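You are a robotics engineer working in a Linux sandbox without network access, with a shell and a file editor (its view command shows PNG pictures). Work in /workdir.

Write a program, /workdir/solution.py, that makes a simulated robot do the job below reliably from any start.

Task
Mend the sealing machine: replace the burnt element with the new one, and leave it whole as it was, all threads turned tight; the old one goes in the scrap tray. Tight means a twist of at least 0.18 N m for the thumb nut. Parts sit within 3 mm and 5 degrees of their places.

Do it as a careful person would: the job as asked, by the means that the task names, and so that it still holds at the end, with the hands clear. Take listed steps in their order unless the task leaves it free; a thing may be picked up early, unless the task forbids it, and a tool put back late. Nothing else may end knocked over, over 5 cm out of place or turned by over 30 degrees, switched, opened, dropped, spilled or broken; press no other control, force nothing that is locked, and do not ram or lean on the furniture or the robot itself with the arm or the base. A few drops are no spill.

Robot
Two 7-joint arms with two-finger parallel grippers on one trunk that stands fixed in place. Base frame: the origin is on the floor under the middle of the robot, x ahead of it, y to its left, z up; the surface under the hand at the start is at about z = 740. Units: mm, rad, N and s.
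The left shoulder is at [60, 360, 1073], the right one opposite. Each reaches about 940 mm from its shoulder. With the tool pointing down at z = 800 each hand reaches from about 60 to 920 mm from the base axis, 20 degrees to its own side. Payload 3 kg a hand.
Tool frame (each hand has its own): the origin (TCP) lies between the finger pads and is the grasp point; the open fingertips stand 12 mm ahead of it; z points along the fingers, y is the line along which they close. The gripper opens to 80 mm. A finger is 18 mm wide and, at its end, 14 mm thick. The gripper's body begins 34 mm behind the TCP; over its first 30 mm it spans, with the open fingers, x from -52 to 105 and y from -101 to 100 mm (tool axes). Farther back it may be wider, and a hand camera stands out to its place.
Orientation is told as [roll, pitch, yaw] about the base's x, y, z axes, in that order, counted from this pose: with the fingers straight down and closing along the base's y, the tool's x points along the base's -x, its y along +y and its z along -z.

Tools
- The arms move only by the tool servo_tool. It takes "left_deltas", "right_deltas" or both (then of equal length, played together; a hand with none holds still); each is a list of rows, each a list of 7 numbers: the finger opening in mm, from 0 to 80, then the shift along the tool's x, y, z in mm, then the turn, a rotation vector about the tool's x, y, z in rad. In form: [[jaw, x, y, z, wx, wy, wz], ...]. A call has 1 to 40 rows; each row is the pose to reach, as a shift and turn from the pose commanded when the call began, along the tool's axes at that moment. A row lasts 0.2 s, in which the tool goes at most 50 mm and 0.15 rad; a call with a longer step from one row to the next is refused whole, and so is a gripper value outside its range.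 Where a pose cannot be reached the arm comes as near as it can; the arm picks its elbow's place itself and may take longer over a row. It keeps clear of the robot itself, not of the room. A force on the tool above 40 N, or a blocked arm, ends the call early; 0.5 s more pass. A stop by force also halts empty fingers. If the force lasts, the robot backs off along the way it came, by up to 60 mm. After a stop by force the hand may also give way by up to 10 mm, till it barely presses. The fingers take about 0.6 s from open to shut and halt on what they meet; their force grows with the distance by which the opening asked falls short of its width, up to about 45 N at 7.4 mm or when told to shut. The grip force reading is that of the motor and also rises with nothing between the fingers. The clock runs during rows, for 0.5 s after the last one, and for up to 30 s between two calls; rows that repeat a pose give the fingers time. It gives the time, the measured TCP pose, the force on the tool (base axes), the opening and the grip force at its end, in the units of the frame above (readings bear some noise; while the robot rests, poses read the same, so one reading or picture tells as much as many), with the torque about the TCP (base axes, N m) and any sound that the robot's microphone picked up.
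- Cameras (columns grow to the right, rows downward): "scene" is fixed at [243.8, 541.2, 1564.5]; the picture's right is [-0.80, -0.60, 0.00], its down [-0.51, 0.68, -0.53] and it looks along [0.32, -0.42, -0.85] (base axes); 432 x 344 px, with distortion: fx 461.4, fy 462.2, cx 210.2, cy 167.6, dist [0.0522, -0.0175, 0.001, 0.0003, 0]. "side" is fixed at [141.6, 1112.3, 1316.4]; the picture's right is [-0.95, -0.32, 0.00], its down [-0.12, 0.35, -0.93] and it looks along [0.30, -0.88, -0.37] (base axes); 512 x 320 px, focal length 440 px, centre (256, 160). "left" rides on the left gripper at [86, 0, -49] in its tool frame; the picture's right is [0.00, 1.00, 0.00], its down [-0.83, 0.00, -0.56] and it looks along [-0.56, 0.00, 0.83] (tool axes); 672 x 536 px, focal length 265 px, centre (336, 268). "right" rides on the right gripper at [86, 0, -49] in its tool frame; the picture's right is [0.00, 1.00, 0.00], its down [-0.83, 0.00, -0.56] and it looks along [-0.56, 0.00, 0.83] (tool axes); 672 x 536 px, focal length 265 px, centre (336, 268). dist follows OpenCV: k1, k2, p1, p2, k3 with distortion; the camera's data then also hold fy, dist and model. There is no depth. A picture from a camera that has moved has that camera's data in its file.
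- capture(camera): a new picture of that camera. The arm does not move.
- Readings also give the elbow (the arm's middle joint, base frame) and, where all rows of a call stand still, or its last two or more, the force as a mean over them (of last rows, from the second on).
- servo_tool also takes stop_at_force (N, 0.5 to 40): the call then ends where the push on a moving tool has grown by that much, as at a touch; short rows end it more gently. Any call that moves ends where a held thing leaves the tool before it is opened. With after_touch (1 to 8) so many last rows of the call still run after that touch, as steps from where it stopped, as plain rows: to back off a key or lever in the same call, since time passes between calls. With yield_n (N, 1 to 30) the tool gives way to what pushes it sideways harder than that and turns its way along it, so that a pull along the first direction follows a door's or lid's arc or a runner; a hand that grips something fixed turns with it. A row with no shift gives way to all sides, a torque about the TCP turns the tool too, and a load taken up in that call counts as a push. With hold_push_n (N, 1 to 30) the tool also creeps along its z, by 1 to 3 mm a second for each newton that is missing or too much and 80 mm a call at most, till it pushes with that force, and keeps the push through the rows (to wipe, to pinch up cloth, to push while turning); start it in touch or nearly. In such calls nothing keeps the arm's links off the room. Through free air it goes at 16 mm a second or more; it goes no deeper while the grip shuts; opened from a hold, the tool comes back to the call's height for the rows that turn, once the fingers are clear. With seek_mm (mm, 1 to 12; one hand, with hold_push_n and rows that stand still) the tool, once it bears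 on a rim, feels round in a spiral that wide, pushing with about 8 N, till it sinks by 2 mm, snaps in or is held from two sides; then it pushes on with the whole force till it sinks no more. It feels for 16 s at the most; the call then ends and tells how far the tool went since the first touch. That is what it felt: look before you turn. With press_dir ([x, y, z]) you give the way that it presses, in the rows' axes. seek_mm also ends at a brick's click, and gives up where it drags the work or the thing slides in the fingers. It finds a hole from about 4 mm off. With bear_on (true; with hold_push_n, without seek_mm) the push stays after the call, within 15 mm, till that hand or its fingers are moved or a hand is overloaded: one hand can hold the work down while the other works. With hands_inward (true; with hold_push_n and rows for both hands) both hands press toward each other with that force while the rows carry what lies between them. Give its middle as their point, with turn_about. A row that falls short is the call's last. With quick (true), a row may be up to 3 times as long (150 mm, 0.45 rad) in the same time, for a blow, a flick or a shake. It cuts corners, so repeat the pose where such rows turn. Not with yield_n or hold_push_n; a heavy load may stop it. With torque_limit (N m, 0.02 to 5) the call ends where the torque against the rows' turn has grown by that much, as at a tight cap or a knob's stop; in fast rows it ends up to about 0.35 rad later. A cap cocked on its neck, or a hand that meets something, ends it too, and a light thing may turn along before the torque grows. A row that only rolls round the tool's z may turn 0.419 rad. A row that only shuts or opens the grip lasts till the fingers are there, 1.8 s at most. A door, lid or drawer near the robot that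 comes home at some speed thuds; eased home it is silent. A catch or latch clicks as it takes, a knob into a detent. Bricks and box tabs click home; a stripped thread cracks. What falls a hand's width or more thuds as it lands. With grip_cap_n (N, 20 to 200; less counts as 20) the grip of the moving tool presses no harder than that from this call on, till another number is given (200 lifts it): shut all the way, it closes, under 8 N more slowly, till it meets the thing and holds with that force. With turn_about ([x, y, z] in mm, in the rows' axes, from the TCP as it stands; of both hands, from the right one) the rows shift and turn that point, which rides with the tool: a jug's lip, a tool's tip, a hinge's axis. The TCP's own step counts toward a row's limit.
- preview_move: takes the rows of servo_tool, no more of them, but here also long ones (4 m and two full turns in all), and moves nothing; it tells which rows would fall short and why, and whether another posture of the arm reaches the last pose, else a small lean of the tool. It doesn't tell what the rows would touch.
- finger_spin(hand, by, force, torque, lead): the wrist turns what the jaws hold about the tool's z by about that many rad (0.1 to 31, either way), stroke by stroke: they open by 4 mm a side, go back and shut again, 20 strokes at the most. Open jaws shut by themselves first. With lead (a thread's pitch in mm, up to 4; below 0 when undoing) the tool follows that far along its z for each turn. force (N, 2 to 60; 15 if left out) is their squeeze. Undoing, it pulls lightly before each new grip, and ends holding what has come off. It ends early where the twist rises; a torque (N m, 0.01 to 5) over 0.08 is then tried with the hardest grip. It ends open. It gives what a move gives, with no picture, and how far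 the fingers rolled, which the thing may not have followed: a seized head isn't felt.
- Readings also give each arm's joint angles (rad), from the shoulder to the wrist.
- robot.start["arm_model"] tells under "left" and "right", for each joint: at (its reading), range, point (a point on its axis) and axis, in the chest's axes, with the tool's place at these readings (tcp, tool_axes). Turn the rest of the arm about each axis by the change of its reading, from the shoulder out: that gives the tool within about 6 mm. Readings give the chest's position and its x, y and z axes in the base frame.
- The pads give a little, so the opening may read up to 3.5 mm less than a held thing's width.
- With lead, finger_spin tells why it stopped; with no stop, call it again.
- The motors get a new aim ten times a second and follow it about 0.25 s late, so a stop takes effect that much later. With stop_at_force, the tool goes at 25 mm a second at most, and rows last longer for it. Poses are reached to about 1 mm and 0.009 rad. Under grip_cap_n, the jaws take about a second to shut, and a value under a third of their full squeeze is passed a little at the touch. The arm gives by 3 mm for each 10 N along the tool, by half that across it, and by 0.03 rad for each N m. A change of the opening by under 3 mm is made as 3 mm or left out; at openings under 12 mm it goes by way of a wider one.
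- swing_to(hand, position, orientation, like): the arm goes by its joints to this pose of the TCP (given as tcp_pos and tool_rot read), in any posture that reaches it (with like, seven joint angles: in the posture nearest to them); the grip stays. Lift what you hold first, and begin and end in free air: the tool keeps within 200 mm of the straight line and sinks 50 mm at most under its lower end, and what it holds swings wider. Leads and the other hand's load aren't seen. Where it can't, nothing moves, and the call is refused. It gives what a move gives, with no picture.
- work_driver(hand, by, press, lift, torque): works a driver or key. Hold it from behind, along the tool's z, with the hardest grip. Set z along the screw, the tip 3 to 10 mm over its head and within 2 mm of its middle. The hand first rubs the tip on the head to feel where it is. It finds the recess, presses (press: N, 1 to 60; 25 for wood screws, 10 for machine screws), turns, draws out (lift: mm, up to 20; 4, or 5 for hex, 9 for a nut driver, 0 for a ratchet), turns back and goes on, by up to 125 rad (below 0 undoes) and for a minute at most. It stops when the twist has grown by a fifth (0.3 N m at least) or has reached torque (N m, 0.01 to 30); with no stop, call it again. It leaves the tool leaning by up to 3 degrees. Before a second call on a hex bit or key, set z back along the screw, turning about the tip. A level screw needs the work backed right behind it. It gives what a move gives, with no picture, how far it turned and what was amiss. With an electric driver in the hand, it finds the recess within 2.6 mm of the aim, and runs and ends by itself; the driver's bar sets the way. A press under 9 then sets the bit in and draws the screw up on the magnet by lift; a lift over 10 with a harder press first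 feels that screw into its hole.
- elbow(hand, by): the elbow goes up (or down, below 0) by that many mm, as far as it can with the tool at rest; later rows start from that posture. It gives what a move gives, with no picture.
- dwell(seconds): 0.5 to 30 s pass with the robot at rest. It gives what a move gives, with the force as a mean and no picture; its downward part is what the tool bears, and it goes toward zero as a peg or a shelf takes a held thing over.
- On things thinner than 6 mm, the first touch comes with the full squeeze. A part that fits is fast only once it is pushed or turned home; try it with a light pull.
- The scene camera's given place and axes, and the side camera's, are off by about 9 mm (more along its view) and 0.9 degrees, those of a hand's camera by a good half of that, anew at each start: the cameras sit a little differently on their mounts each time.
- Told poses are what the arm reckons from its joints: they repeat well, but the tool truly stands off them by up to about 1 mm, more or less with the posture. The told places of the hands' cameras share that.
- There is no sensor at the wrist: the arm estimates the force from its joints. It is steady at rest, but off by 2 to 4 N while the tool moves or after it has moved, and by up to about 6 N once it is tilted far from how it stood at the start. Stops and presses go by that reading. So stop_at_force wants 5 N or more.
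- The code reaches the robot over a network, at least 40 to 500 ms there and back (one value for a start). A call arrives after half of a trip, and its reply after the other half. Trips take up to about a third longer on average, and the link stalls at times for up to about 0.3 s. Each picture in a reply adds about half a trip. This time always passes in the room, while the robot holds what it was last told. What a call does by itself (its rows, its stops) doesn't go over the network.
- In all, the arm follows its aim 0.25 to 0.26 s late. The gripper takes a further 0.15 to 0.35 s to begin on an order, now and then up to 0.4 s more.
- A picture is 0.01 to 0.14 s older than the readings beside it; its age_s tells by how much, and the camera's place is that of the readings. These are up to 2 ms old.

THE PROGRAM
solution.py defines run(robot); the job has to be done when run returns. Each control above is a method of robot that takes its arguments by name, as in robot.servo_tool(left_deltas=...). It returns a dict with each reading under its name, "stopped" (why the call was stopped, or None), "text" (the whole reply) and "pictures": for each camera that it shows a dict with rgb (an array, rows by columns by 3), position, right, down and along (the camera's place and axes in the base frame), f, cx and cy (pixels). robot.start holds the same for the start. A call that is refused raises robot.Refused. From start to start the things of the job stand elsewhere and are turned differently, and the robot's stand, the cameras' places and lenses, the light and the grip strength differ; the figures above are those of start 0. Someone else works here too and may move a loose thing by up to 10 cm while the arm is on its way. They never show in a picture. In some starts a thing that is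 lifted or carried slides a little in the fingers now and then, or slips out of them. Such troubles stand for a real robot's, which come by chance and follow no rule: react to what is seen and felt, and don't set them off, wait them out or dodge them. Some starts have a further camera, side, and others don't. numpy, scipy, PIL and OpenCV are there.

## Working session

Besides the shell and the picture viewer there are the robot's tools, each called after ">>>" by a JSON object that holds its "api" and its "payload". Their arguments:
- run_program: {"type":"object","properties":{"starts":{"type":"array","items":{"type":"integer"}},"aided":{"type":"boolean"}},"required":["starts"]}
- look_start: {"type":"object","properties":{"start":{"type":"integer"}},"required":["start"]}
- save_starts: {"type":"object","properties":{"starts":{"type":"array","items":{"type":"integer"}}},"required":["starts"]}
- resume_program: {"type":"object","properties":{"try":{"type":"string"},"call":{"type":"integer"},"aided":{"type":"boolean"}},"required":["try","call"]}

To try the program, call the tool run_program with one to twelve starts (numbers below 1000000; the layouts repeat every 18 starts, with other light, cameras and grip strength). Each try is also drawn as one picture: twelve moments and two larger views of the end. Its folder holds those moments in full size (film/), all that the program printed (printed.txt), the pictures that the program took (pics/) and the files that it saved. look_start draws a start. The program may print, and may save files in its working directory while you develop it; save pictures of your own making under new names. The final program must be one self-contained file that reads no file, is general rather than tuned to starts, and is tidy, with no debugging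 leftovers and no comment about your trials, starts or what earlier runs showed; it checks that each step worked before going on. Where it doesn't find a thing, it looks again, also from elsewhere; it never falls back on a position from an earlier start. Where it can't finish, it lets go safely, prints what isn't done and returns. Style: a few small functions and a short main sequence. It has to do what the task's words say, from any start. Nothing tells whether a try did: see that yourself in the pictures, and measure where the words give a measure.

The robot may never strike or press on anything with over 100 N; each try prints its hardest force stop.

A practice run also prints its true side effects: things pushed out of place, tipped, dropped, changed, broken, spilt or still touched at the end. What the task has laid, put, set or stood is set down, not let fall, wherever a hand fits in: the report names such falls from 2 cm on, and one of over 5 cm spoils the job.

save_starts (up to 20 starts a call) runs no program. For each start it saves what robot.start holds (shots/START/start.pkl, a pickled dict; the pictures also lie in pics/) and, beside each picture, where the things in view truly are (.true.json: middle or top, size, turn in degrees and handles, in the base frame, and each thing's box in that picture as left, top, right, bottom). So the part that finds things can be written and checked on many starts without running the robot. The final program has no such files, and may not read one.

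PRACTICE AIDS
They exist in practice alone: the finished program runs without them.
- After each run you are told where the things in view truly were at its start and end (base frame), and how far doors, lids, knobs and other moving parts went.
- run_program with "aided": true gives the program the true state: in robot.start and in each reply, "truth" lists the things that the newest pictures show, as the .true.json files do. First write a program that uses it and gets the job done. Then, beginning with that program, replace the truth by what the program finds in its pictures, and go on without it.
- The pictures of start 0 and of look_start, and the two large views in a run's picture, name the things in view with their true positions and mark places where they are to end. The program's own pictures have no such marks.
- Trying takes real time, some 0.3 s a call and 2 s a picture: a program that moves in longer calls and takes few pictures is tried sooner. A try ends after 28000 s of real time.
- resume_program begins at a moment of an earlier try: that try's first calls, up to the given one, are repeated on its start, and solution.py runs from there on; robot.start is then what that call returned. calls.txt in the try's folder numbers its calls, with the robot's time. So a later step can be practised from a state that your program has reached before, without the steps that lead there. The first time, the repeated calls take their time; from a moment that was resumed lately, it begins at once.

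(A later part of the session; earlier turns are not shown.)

View /workdir/m_scene.png

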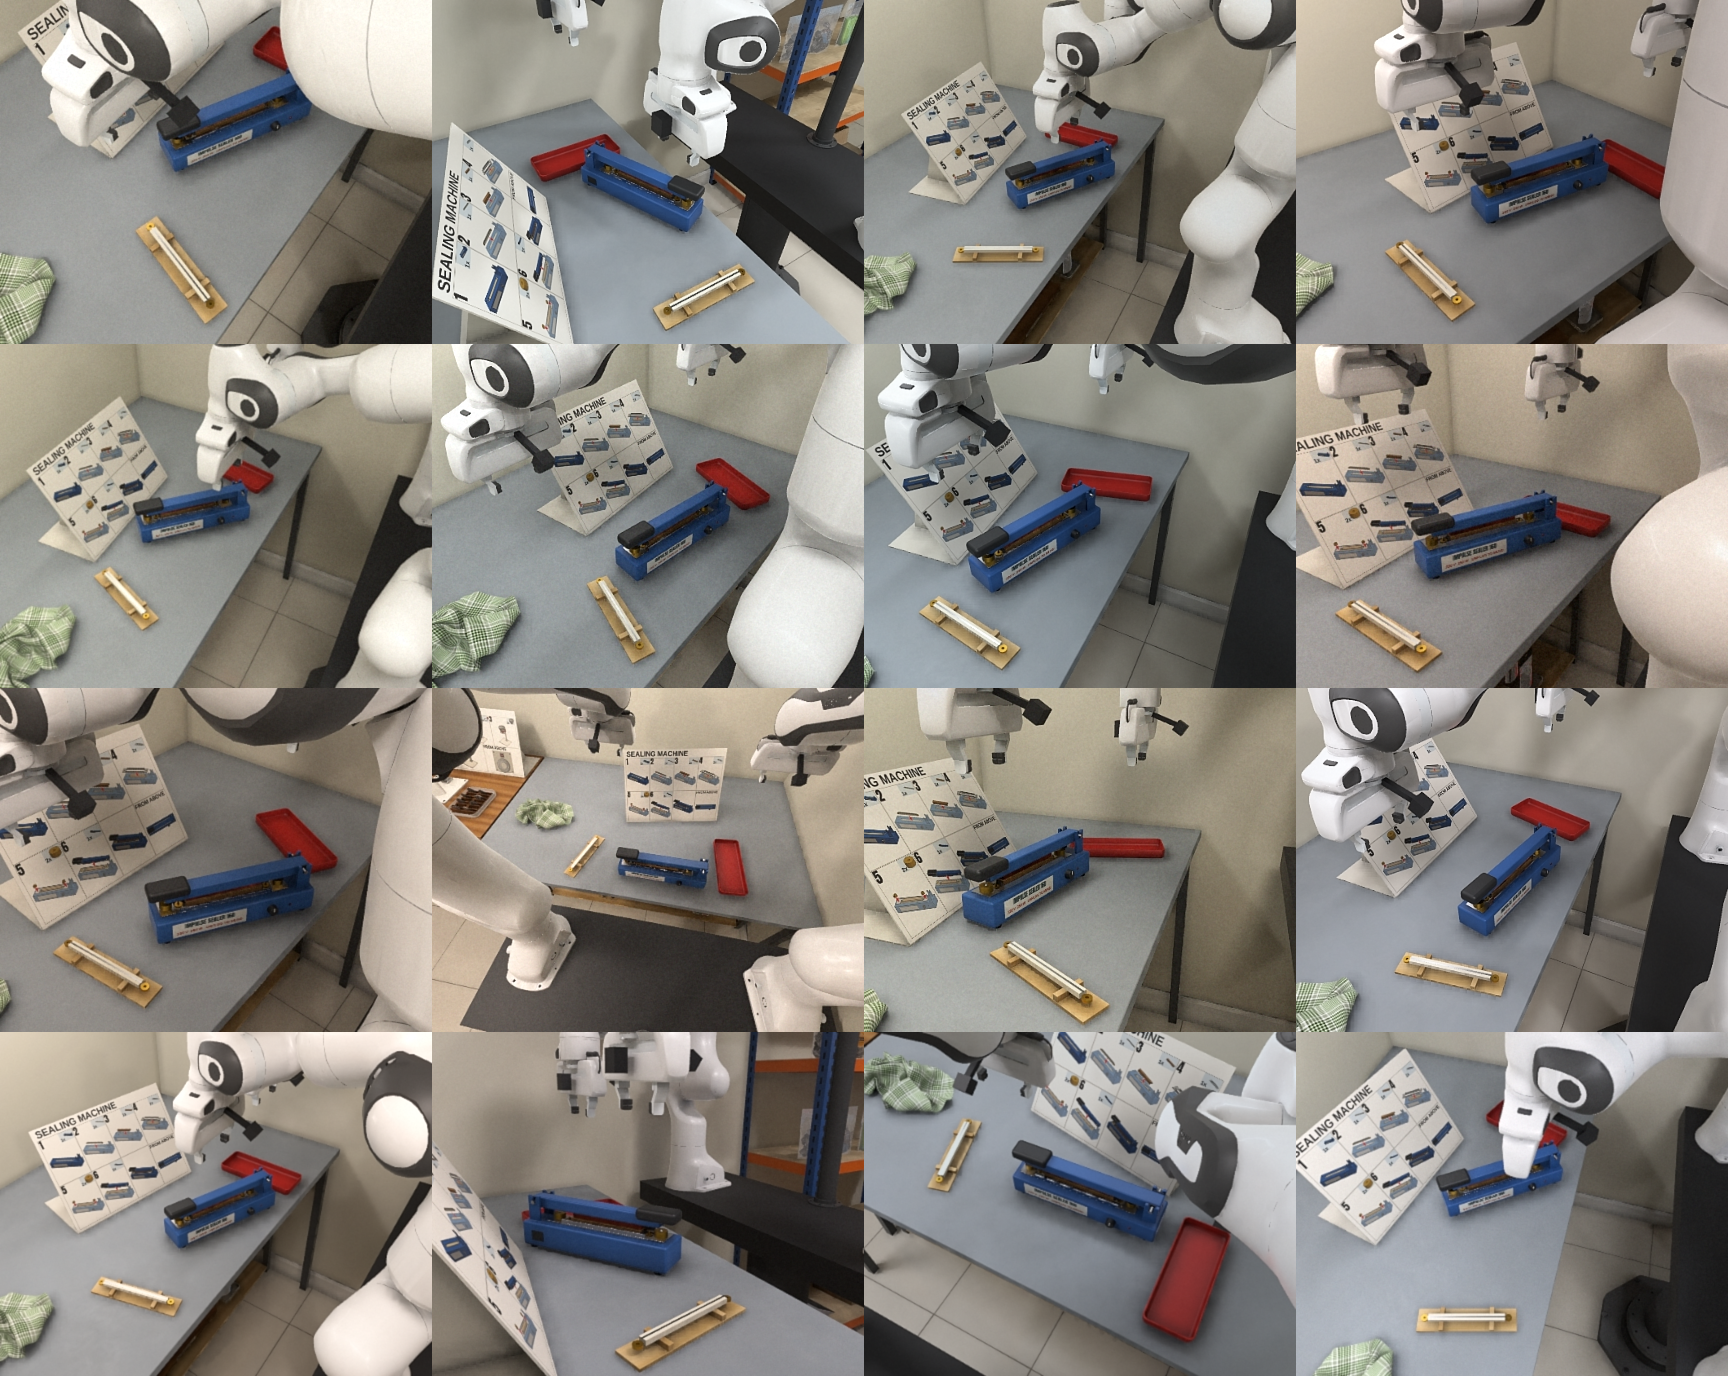

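```bash
mkdir -p /workdir/dev; cd /workdir; cat > dev/base.py <<'EOF'
import numpy as np, cv2, json, pickle
from scipy.spatial.transform import Rotation as Rot
R0=np.diag([-1.,1,-1])
def rpy(r,p,y): return Rot.from_euler('xyz',[r,p,y]).as_matrix()@R0
def down(yaw): return rpy(0,0,yaw)
CAMP=np.array([86.,0,-49])
class Hand:
    def __init__(s,robot,name):
        s.r=robot; s.n=name; s.take(robot.start); s.jaw=80 if s.width>78 else 0
    def take(s,o):
        s.o=o; s.p=np.array(o[s.n+'_tcp_pos']); s.R=rpy(*o[s.n+'_tool_rot']); s.width=o[s.n+'_width']; s.F=np.array(o[s.n+'_force']); s.T=np.array(o[s.n+'_wrist_torque']); s.q=o[s.n+'_joint angles']; return o
    def rows(s,poses,step=40,rstep=.12):
        out=[]; p0,Rp=s.p,s.R
        for p,R in poses:
            w=Rot.from_matrix(Rp.T@R).as_rotvec()
            n=max(1,int(np.ceil(max(np.linalg.norm(p-p0)/step,np.linalg.norm(w)/rstep))))
            for i in range(1,n+1):
                pi=p0+(p-p0)*i/n; Ri=Rp@Rot.from_rotvec(w*i/n).as_matrix()
                out.append((pi,Ri))
            p0,Rp=p,R
        return out
    def play(s,path,jaw=None,**kw):
        if jaw is not None: s.jaw=jaw
        for k in range(0,len(path),40):
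            rows=[[float(s.jaw),*map(float,s.R.T@(p-s.p)),*map(float,Rot.from_matrix(s.R.T@R).as_rotvec())] for p,R in path[k:k+40]]
            o=s.take(s.r.servo_tool(**{s.n+'_deltas':rows},**kw))
            if o['stopped']: print('STOP',o['stopped']); break
        return o
    def go(s,p,R=None,jaw=None,step=40,rstep=.12,**kw):
        R=s.R if R is None else R; p=np.array(p,float)
        o=s.play(s.rows([(p,R)],step,rstep),jaw,**kw)
        print(s.n,'go',p.round(1),'err',(s.p-p).round(1),np.round(Rot.from_matrix(s.R@R.T).as_rotvec(),3),'F',s.F,'T',s.T,'w',s.width,'q',s.q,'t',o['time'])
        return o
    def grip(s,jaw,**kw):
        s.jaw=jaw
        o=s.take(s.r.servo_tool(**{s.n+'_deltas':[[jaw,0,0,0,0,0,0]]*2},**kw)); print('grip',jaw,s.width,o[s.n+'_gripper_force'],s.F,s.T); return o
    def snap(s,name):
        o=s.r.capture(camera=s.n); pic=o['pictures'][s.n]
        pickle.dump({'pic':pic,'truth':o.get('truth'),'p':s.p,'R':s.R},open(name+'.pkl','wb')); cv2.imwrite(name+'.png',pic['rgb'][...,::-1]); return o
    def camgo(s,c,R,**kw): return s.go(np.array(c)-R@CAMP,R,**kw)
def things(o,name): return [t for t in o['truth'] if t['name']==name and 'centre' in t]
EOF
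cat > dev/e1.py <<'EOF'
def run(robot):
    L=Hand(robot,'left'); Rr=Hand(robot,'right')
    print(type(robot.start['truth'])); print(robot.start['truth'])
    o=Rr.go([450,-400,1100]); print(o['text']); print(o.keys(), o.get('pictures',{}).keys())
    R=rpy(0,-0.55,0)
    for i,(y,z) in enumerate([(130,1010),(20,1010),(-90,1010),(-90,940),(20,940),(130,940)]):
        L.camgo([660-(1010-z)*.55,y,z+20],R); L.snap(f'leaf{i}')
    L.camgo([560,130,1050],down(0))
    a=np.radians(-116); ex=np.array([np.cos(a),np.sin(a),0]); ey=np.array([-ex[1],ex[0],0]); c=np.array([574,33,805.])
    L.camgo(c-ey*130+[0,0,130],rpy(0,-.2,a+np.pi/2)); L.snap('m0')
    L.camgo(c-ey*110-ex*100+[0,0,130],rpy(0,-.2,a+np.pi/2)); L.snap('m1')
    L.camgo(c-ey*110+ex*100+[0,0,130],rpy(0,-.2,a+np.pi/2)); L.snap('m2')
    L.camgo(c+[0,0,260],rpy(0,.59,a+np.pi/2)); L.snap('m3')
    L.camgo([450,330,1000],down(0))
    L.camgo([471,330,940],rpy(0,.59,np.radians(-15))); L.snap('n0')
    L.camgo([471,330+86,860],rpy(0,0,np.radians(-105))); L.snap('n1')
EOF
cat dev/base.py dev/e1.py > solution.py
```

```text
(no output)
```

>>> {"api": "run_program", "payload": {"starts": [0], "aided": true}}

```text
start 0: the program ran to its end; ended at 30 s after 27 calls; force stops 0; side effects: none; picture: runs/002_start0/film.png
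truly, at the start (base frame, mm): sealing machine middle [559.0, 18.0, 795.0], turned -116.0 degrees; new element middle [471.0, 330.0, 760.0], turned -15.0 degrees; tape cover middle [574.0, 33.0, 804.0], turned -116.0 degrees; clamp frame middle [574.0, 33.0, 805.0], turned -116.0 degrees; press arm middle [568.0, 22.0, 834.0], turned -116.0 degrees; thumb nut middle [626.0, 138.0, 809.0], turned -116.0 degrees; thumb nut middle [522.0, -71.0, 809.0], turned -116.0 degrees; burnt element middle [574.0, 33.0, 802.0], turned -116.0 degrees; scrap tray top [545.0, -248.0, 744.0], turned 90.0 degrees; spares rest middle [471.0, 330.0, 748.0], turned -105.0 degrees; scrap tray middle [545.0, -248.0, 752.0], turned -90.0 degrees; leaflet middle [834.0, 22.0, 873.0], turned -89.0 degrees
truly, at the end (base frame, mm): sealing machine middle [559.0, 18.0, 795.0], turned -116.0 degrees; new element middle [471.0, 330.0, 760.0], turned -15.0 degrees; tape cover middle [574.0, 33.0, 804.0], turned -116.0 degrees; clamp frame middle [574.0, 33.0, 805.0], turned -116.0 degrees; press arm middle [568.0, 22.0, 834.0], turned -116.0 degrees; thumb nut middle [626.0, 138.0, 809.0], turned -116.0 degrees; thumb nut middle [522.0, -71.0, 809.0], turned -116.0 degrees; burnt element middle [574.0, 33.0, 802.0], turned -116.0 degrees; scrap tray top [545.0, -248.0, 744.0], turned 90.0 degrees; spares rest middle [471.0, 330.0, 748.0], turned -105.0 degrees; tea towel middle [674.0, 620.0, 763.0], its own corners [[736.0, 722.0, 774.0], [622.0, 703.0, 741.0], [667.0, 573.0, 798.0], [770.0, 556.0, 745.0]], 26% lying open; scrap tray middle [545.0, -248.0, 752.0], turned -90.0 degrees
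.9  130.  1033.2] err [-0.5 -0.6 -0.1] [ 0.001  0.007 -0.004] F [-2.3  3.1  1.6] T [-0.23 -0.14 -0.44] w 80.0 q [0.276, 0.405, 0.054, 1.789, -0.424, 0.463, 0.651] t 4.3
left go [ 758.9   20.  1033.2] err [ 0.5  0.3 -0.4] [ 0.    -0.007  0.005] F [-1.1  3.5  0. ] T [-0.1  -0.16 -0.47] w 80.0 q [0.449, 0.539, 0.033, 1.566, -0.487, 0.586, 0.826] t 5.6
left go [ 758.9  -90.  1033.2] err [ 0.3 -0.1 -0.1] [-0.    -0.    -0.002] F [-3.2  3.5  2.1] T [-0.03 -0.07 -0.41] w 80.0 q [0.588, 0.757, 0.042, 1.192, -0.482, 0.784, 0.883] t 6.9
left go [720.4 -90.  963.2] err [-0.1 -0.3  1.1] [-0.003 -0.005 -0.004] F [-0.5  1.4  1.8] T [ 0.07 -0.05 -0.21] w 80.0 q [0.637, 0.712, -0.012, 1.442, -0.564, 0.597, 1.037] t 8.0
left go [720.4  20.  963.2] err [-0.3 -0.4  0. ] [-0.     0.009  0.003] F [-0.9  1.5  2.1] T [ 0.14  0.06 -0.22] w 80.0 q [0.513, 0.534, -0.033, 1.749, -0.571, 0.433, 0.96] t 10.0
left go [720.4 130.  963.2] err [ 0.3 -0.8  0.4] [ 0.002 -0.001  0.001] F [-2.2  3.3  3.2] T [-0.1  -0.12 -0.36] w 80.0 q [0.368, 0.415, -0.054, 1.962, -0.565, 0.278, 0.833] t 11.3
left go [ 646.  130. 1001.] err [-0.5  1.5 -0.6] [-0.002 -0.002  0.003] F [-1.4  1.4  2.1] T [ 0.07 -0.13 -0.17] w 80.0 q [0.187, 0.312, 0.202, 1.847, -0.073, 0.988, 0.424] t 13.7
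left go [541.7  48.8 904.1] err [-0.7  0.2 -0.5] [ 0.007 -0.002  0.001] F [-0.7  2.8  0.3] T [-0.18 -0.07 -0.2 ] w 80.0 q [0.29, 0.267, 0.274, 2.276, -0.239, 0.422, 0.304] t 15.3
left go [603.5 129.9 904.1] err [ 0.5 -0.2 -0.7] [-0.007  0.002 -0.009] F [0.8 0.9 2.6] T [ 0.   -0.03 -0.28] w 80.0 q [0.115, 0.307, 0.276, 2.217, -0.134, 0.431, 0.024] t 16.6
left go [515.8 -49.9 904.1] err [ 1.2 -0.2  0.3] [0.002 0.    0.007] F [-0.3  2.2  1.2] T [-0.08 -0.03 -0.28] w 80.0 q [0.473, 0.365, 0.26, 2.115, -0.307, 0.501, 0.518] t 18.5
left go [613.7  13.6 976.4] err [-0.3 -0.8  0.6] [-0.001 -0.002 -0.   ] F [-1.  -0.7  1.3] T [-0.06 -0.14  0.03] w 80.0 q [0.4, 0.939, 0.29, 0.86, -0.136, 1.948, 0.178] t 20.6
left go [536. 330. 951.] err [ 1.5 -0.7 -0.6] [ 0.005  0.002 -0.005] F [-0.8  0.4  0.1] T [ 0.01 -0.1  -0.19] w 80.0 q [-0.037, -0.024, 0.103, 2.442, -0.005, 0.724, 0.065] t 23.8
left go [513.7 318.6 851.4] err [-0.9  0.9 -0.2] [-0.002  0.     0.008] F [-1.   0.2  3. ] T [-0.12 -0.31  0.14] w 80.0 q [0.005, 0.407, 0.117, 2.098, -0.124, 1.23, -0.052] t 26.4
left go [448.7 332.9 811. ] err [-0.2  0.3  0.9] [-0.002 -0.007 -0.007] F [0.6 1.1 1.4] T [-0.01  0.11 -0.12] w 80.0 q [-0.297, 0.166, 0.314, 2.747, -0.213, 0.236, -1.618] t 29.9
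```

```bash
cd /workdir; ls -R runs/002_start0 | head -80; head -c 6000 runs/002_start0/printed.txt; cat runs/002_start0/calls.txt | cut -c1-200
```

```text
runs/002_start0:
calls.txt
film
film.png
leaf0.pkl
leaf0.png
leaf1.pkl
leaf1.png
leaf2.pkl
leaf2.png
leaf3.pkl
leaf3.png
leaf4.pkl
leaf4.png
leaf5.pkl
leaf5.png
m0.pkl
m0.png
m1.pkl
m1.png
m2.pkl
m2.png
m3.pkl
m3.png
n0.pkl
n0.png
n1.pkl
n1.png
pics
printed.txt
solution.py

runs/002_start0/film:
00_0s.png
01_6s.png
02_6s.png
03_11s.png
04_11s.png
05_17s.png
06_17s.png
07_24s.png
08_24s.png
09_30s.png
10_30s.png
11_30s.png

runs/002_start0/pics:
000_left.json
000_left.png
000_right.json
000_right.png
000_scene.json
000_scene.png
000_side.json
000_side.png
003_left.json
003_left.png
006_left.json
006_left.png
008_left.json
008_left.png
010_left.json
010_left.png
012_left.json
012_left.png
015_left.json
015_left.png
018_left.json
018_left.png
021_left.json
021_left.png
023_left.json
023_left.png
025_left.json
025_left.png
029_left.json
029_left.png
032_left.json
032_left.png
<class 'list'>
[{'name': 'sealing machine', 'centre': [559.0, 18.0, 795.0], 'size': [330.0, 92.0, 111.0], 'yaw': -116.0, 'tilt': 0, 'foot_top_z': [740.0, 851.0]}, {'name': 'new element', 'centre': [471.0, 330.0, 760.0], 'size': [199.0, 15.0, 9.0], 'yaw': -15.0, 'tilt': 0, 'foot_top_z': [756.0, 765.0]}, {'name': 'tape cover', 'centre': [574.0, 33.0, 804.0], 'size': [160.0, 38.0, 13.0], 'yaw': -116.0, 'tilt': 0, 'foot_top_z': [798.0, 811.0]}, {'name': 'clamp frame', 'centre': [574.0, 33.0, 805.0], 'size': [266.0, 48.0, 10.0], 'yaw': -116.0, 'tilt': 0, 'foot_top_z': [800.0, 810.0]}, {'name': 'press arm', 'centre': [568.0, 22.0, 834.0], 'size': [330.0, 60.0, 46.0], 'yaw': -116.0, 'tilt': 0, 'foot_top_z': [811.0, 857.0]}, {'name': 'thumb nut', 'centre':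 [626.0, 138.0, 809.0], 'size': [26.0, 26.0, 12.0], 'yaw': -116.0, 'tilt': 0, 'foot_top_z': [803.0, 815.0]}, {'name': 'thumb nut', 'centre': [522.0, -71.0, 809.0], 'size': [26.0, 26.0, 12.0], 'yaw': -116.0, 'tilt': 0, 'foot_top_z': [803.0, 815.0]}, {'name': 'burnt element', 'centre': [574.0, 33.0, 802.0], 'size': [199.0, 15.0, 9.0], 'yaw': -116.0, 'tilt': 0, 'foot_top_z': [798.0, 807.0]}, {'name': 'scrap tray', 'top': [545.0, -248.0, 744.0], 'size': [90.0, 240.0], 'yaw': 90.0}, {'name': 'spares rest', 'centre': [471.0, 330.0, 748.0], 'size': [50.0, 220.0, 16.0], 'yaw': -105.0, 'tilt': 0, 'foot_top_z': [740.0, 756.0]}, {'name': 'scrap tray', 'centre': [545.0, -248.0, 752.0], 'size': [100.0, 250.0, 25.0], 'yaw': -90.0, 'tilt': 0, 'foot_top_z': [740.0, 765.0]}, {'name': 'leaflet', 'centre': [834.0, 22.0, 873.0], 'size': [420.0, 193.0, 265.0], 'yaw': -89.0, 'tilt': 0, 'foot_top_z': [740.0, 1005.0]}]
right go [ 450. -400. 1100.] err [ 0.4  0.1 -0.3] [0.    0.    0.002] F [0.4 0.6 0.2] T [-0.18  0.09 -0.12] w 80.0 q [0.021, -0.504, -0.11, 2.496, -0.058, 1.148, -0.052] t 2.4
time: 2.4
left_tcp_pos: [570.5, 275.9, 1064.3]
left_tool_rot: [0.0, 0.0, 0.002]
left_force: [-0.3, 2.6, 2.1]
left_wrist_torque: [-0.17, 0.03, 0.08]
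left_width: 80.0
left_gripper_force: 0.1
left_joint angles: [0.082, -0.082, 0.08, 2.183, 0.007, 1.04, 0.159]
left_elbow: [115.9, 348.9, 1395.1]
right_tcp_pos: [450.4, -399.9, 1099.7]
right_tool_rot: [0.0, 0.0, 0.002]
right_force: [0.4, 0.6, 0.2]
right_wrist_torque: [-0.18, 0.09, -0.12]
right_width: 80.0
right_gripper_force: 0.0
right_joint angles: [0.021, -0.504, -0.11, 2.496, -0.058, 1.148, -0.052]
right_elbow: [-21.0, -371.0, 1389.2]
right joints allow a turn about the tool's z of: [3.142, -4.538]
chest position: [-0.3, -0.0, 1072.8]
chest axes: [[1.0, 0.0, 0.0001], [0.0, 1.0, 0.0], [-0.0001, 0.0, 1.0]]
dict_keys(['stopped', 'text', 'time', 'left_tcp_pos', 'left_tool_rot', 'left_force', 'left_wrist_torque', 'left_width', 'left_gripper_force', 'left_joint angles', 'left_elbow', 'right_tcp_pos', 'right_tool_rot', 'right_force', 'right_wrist_torque', 'right_width', 'right_gripper_force', 'right_joint angles', 'right_elbow', "right joints allow a turn about the tool's z of", 'chest position', 'chest axes', 'truth', 'pictures']) dict_keys([])
left go [ 758.9  130.  1033.2] err [-0.5 -0.6 -0.1] [ 0.001  0.007 -0.004] F [-2.3  3.1  1.6] T [-0.23 -0.14 -0.44] w 80.0 q [0.276, 0.405, 0.054, 1.789, -0.424, 0.463, 0.651] t 4.3
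left go [ 758.9   20.  1033.2] err [ 0.5  0.3 -0.4] [ 0.    -0.007  0.005] F [-1.1  3.5  0. ] T [-0.1  -0.16 -0.47] w 80.0 q [0.449, 0.539, 0.033, 1.566, -0.487, 0.586, 0.826] t 5.6
left go [ 758.9  -90.  1033.2] err [ 0.3 -0.1 -0.1] [-0.    -0.    -0.002] F [-3.2  3.5  2.1] T [-0.03 -0.07 -0.41] w 80.0 q [0.588, 0.757, 0.042, 1.192, -0.482, 0.784, 0.883] t 6.9
left go [720.4 -90.  963.2] err [-0.1 -0.3  1.1] [-0.003 -0.005 -0.004] F [-0.5  1.4  1.8] T [ 0.07 -0.05 -0.21] w 80.0 q [0.637, 0.712, -0.012, 1.442, -0.564, 0.597, 1.037] t 8.0
left go [720.4  20.  963.2] err [-0.3 -0.4  0. ] [-0.     0.009  0.003] F [-0.9  1.5  2.1] T [ 0.14  0.06 -0.22] w 80.0 q [0.513, 0.534, -0.033, 1.749, -0.571, 0.433, 0.96] t 10.0
left go [720.4 130.  963.2] err [ 0.3 -0.8  0.4] [ 0.002 -0.001  0.001] F [-2.2  3.3  3.2] T [-0.1  -0.12 -0.36] w 80.0 q [0.368, 0.415, -0.054, 1.962, -0.565, 0.278, 0.833] t 11.3
left go [ 646.  130. 1001.] err [-0.5  1.5 -0.6] [-0.002 -0.002  0.003] F [-1.4  1.4  2.1] T [ 0.07 -0.13 -0.17] w 80.0 q [0.187, 0.312, 0.202, 1.847, -0.073, 0.988, 0.424] t 13.7
left go [541.7  48.8 904.1] err [-0.7  0.2 -0.5] [ 0.007 -0.002  0.001] F [-0.7  2.8  0.3] T [-0.18 -0.07 -0.2 ] w 80.0 q [0.29, 0.267, 0.274, 2.276, -0.239, 0.422, 0.304] t 15.3
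left go [603.5 129.9 904.1] err [ 0.5 -0.2 -0.7] [-0.007  0.002 -0.009] F [0.8 0.9 2.6] T [ 0.   -0.03 -0.28] w 80.0 q [0.115, 0.307, 0.276, 2.217, -0.134, 0.431, 0.024] t 16.6
left go [515.8 -49.9 904.1] err [ 1.2 -0.2  0.3] [0.002 0.    0.007] F [-0.3  2.2  1.2] T [-0.08 -0.03 -0.28] w 80.0 q [0.473, 0.365, 0.26, 2.115, -0.307, 0.501, 0.518] t 18.5
left go [613.7  13.6 976.4] err [-0.3 -0.8  0.6] [-0.001 -0.002 -0.   ] F [-1.  -0.7  1.3] T [-0.06 -0.14  0.03] w 80.0 q [0.4, 0.939, 0.29, 0.86, -0.136, 1.948, 0.178] t 20.6
left go [536. 330. 951.] err [ 1.5 -0.7 -0.6] [ 0.005  0.002 -0.005] F [-0.8  0.4  0.1] T [ 0.01 -0.1  -0.19] w 80.0 q [-0.037, -0.024, 0.103, 2.442, -0.005, 0.724, 0.065] t 23.8
left go [513.7 318.6 851.4] err [-0.9  0.9 -0.2] [-0.002  0.     0.008] F [-1.   0.2  3. ] T [-0.12 -0.31  0.14] w 80.0 q [0.005, 0.407, 0.117, 2.098, -0.124, 1.23, -0.052] t 26.4
left go [448.7 332.9 811. ] err [-0.2  0.3  0.9] [-0.002 -0.007 -0.007] F [0.6 1.1 1.4] T [-0.01  0.11 -0.12] w 80.0 q [-0.297, 0.166, 0.314, 2.747, -0.213, 0.236, -1.618] t 29.9
1 2.4 s servo_tool
2 4.3 s servo_tool
3 4.4 s capture
4 5.6 s servo_tool
5 5.7 s capture
6 6.9 s servo_tool
7 6.9 s capture
8 8.0 s servo_tool
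9 8.0 s capture
10 10.0 s servo_tool
11 10.1 s capture
12 11.3 s servo_tool
13 11.4 s capture
14 13.7 s servo_tool
15 15.3 s servo_tool
16 15.3 s capture
17 16.6 s servo_tool
18 16.6 s capture
19 18.5 s servo_tool
20 18.5 s capture
21 20.6 s servo_tool
22 20.6 s capture
23 23.8 s servo_tool
24 26.4 s servo_tool
25 26.4 s capture
26 29.9 s servo_tool
27 30.0 s capture
```

```bash
cd /workdir/runs/002_start0; python3 -c "
import cv2,numpy as np
ims=[cv2.imread(f'leaf{i}.png')[::-1,::-1] for i in range(6)]
cv2.imwrite('/workdir/v.png',np.vstack([np.hstack(ims[:3]),np.hstack(ims[3:][::-1])]))
ims=[cv2.imread(f'{i}.png')[::-1,::-1] for i in 'm0 m1 m2 m3 n0 n1'.split()]
cv2.imwrite('/workdir/v2.png',np.vstack([np.hstack(ims[:3]),np.hstack(ims[3:])]))
"
```

```text
(no output)
```

View /workdir/v.png

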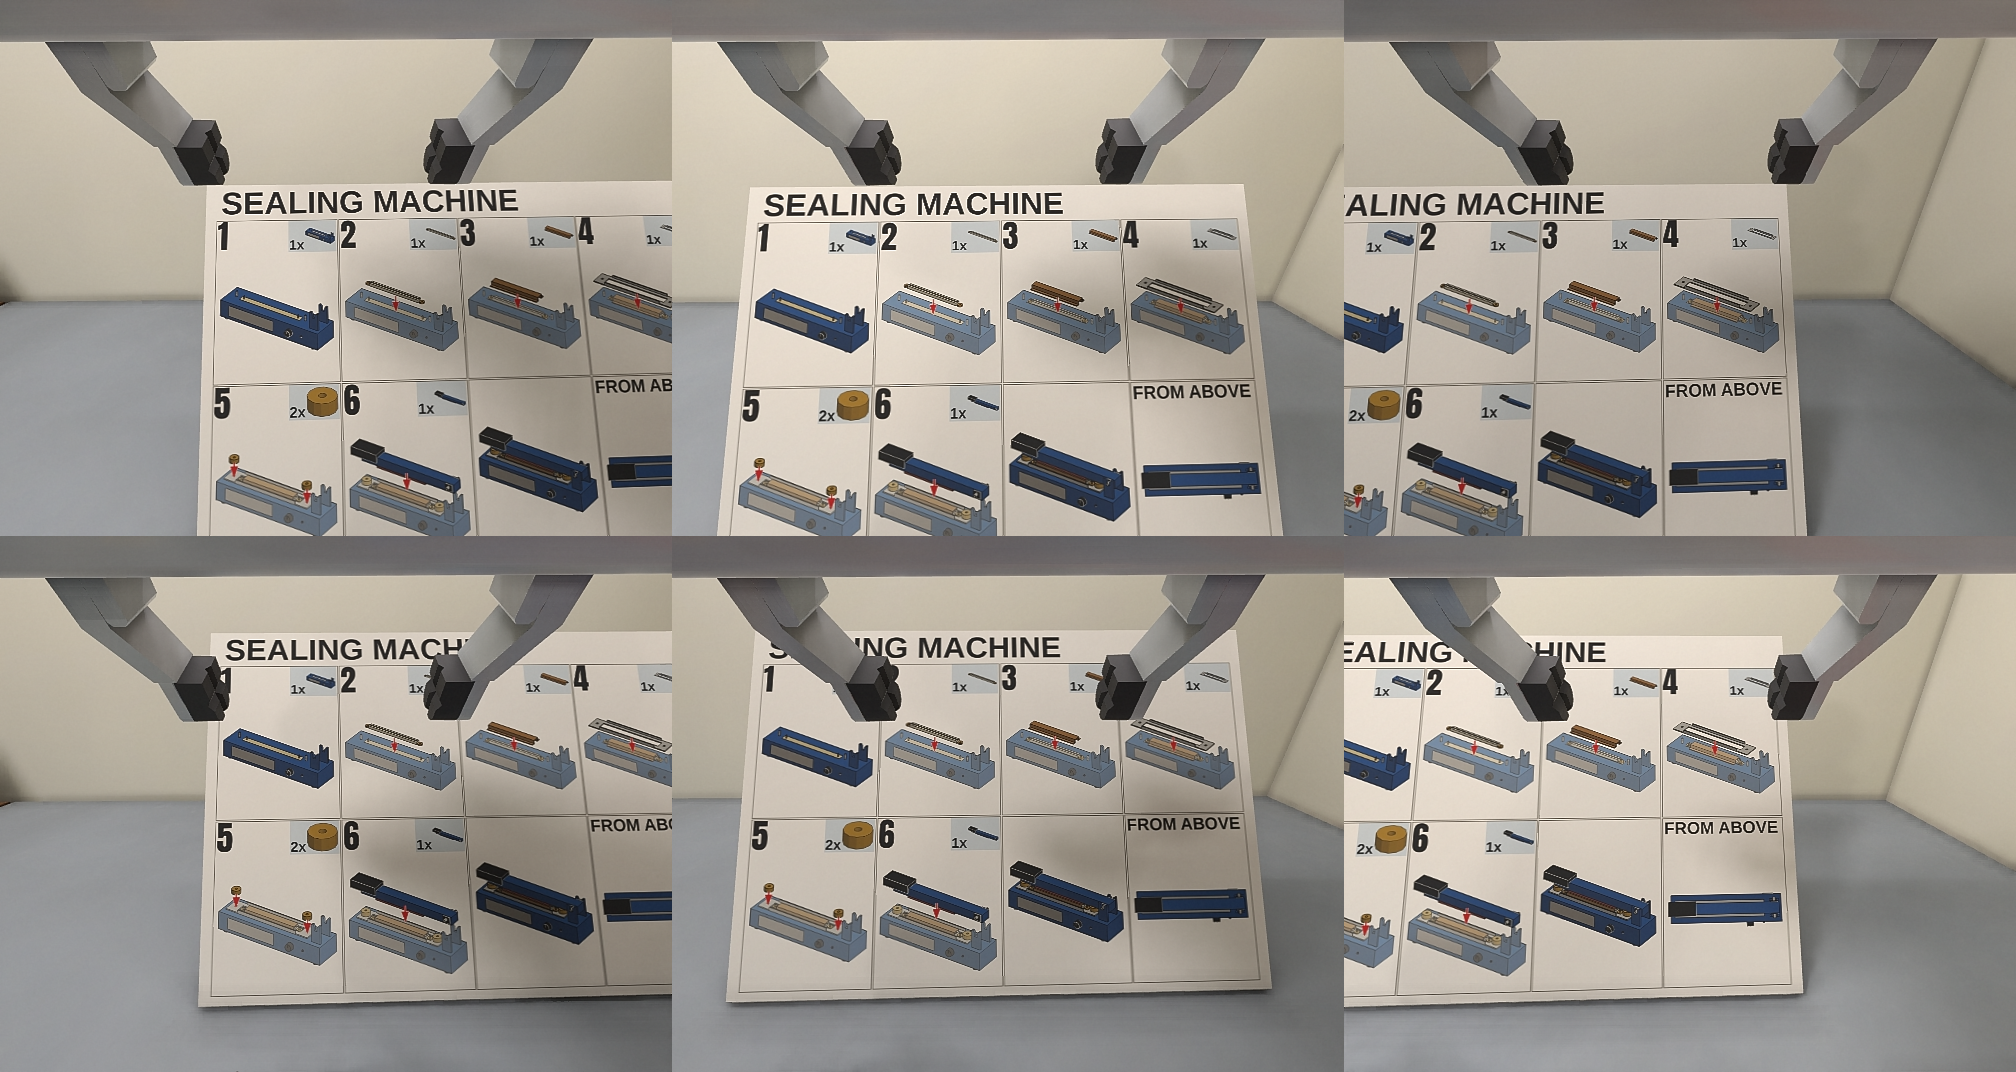

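View /workdir/v2.png

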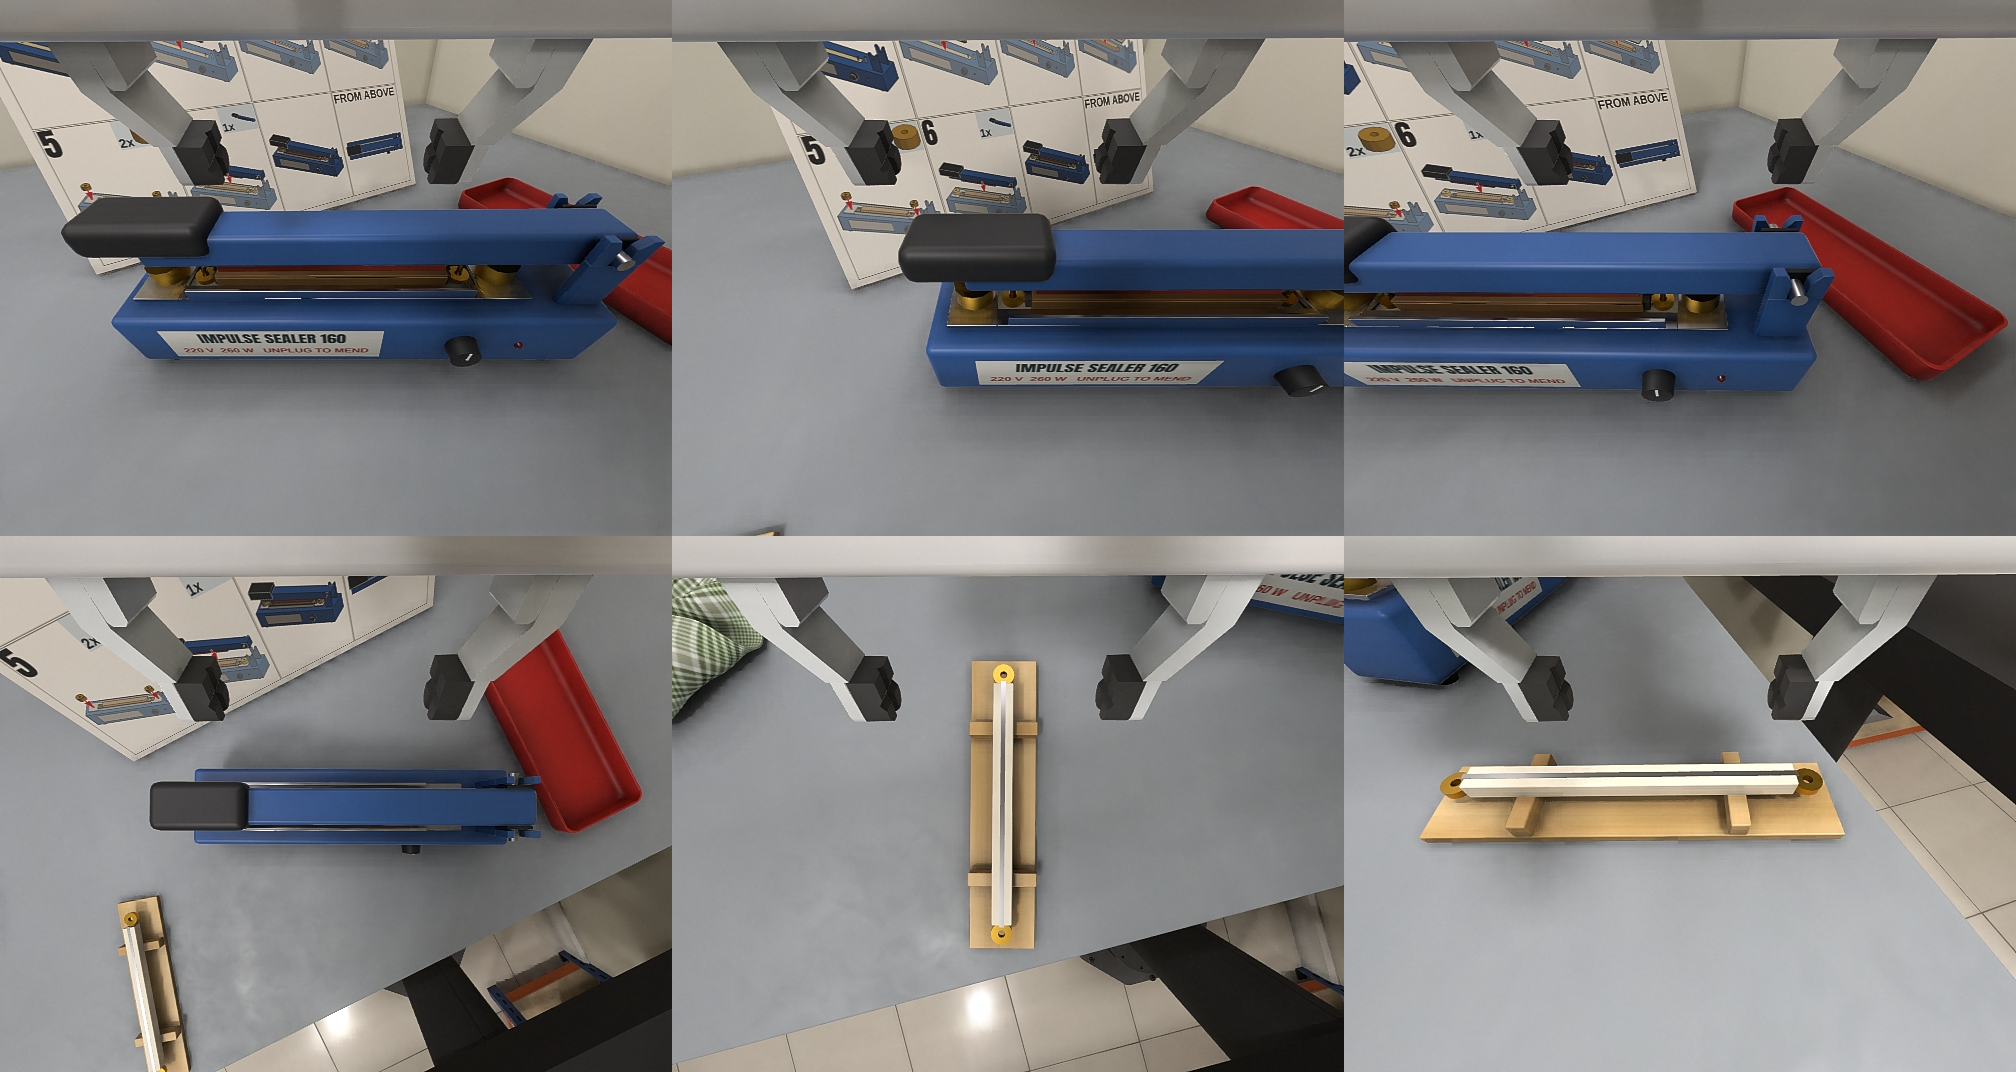

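```bash
cd /workdir/runs/002_start0; python3 -c "
import cv2,numpy as np
def L(n): return cv2.imread(n+'.png')[::-1,::-1]
def Z(n,x,y,w,h,s): return cv2.resize(L(n)[y:y+h,x:x+w],None,fx=s,fy=s,interpolation=cv2.INTER_CUBIC)
cv2.imwrite('/workdir/v.png',Z('leaf1',55,215,540,320,3.4))
cv2.imwrite('/workdir/v2.png',np.vstack([Z('m1',215,200,330,150,5),Z('m2',200,200,330,150,5)]))
"
```

```text
(no output)
```

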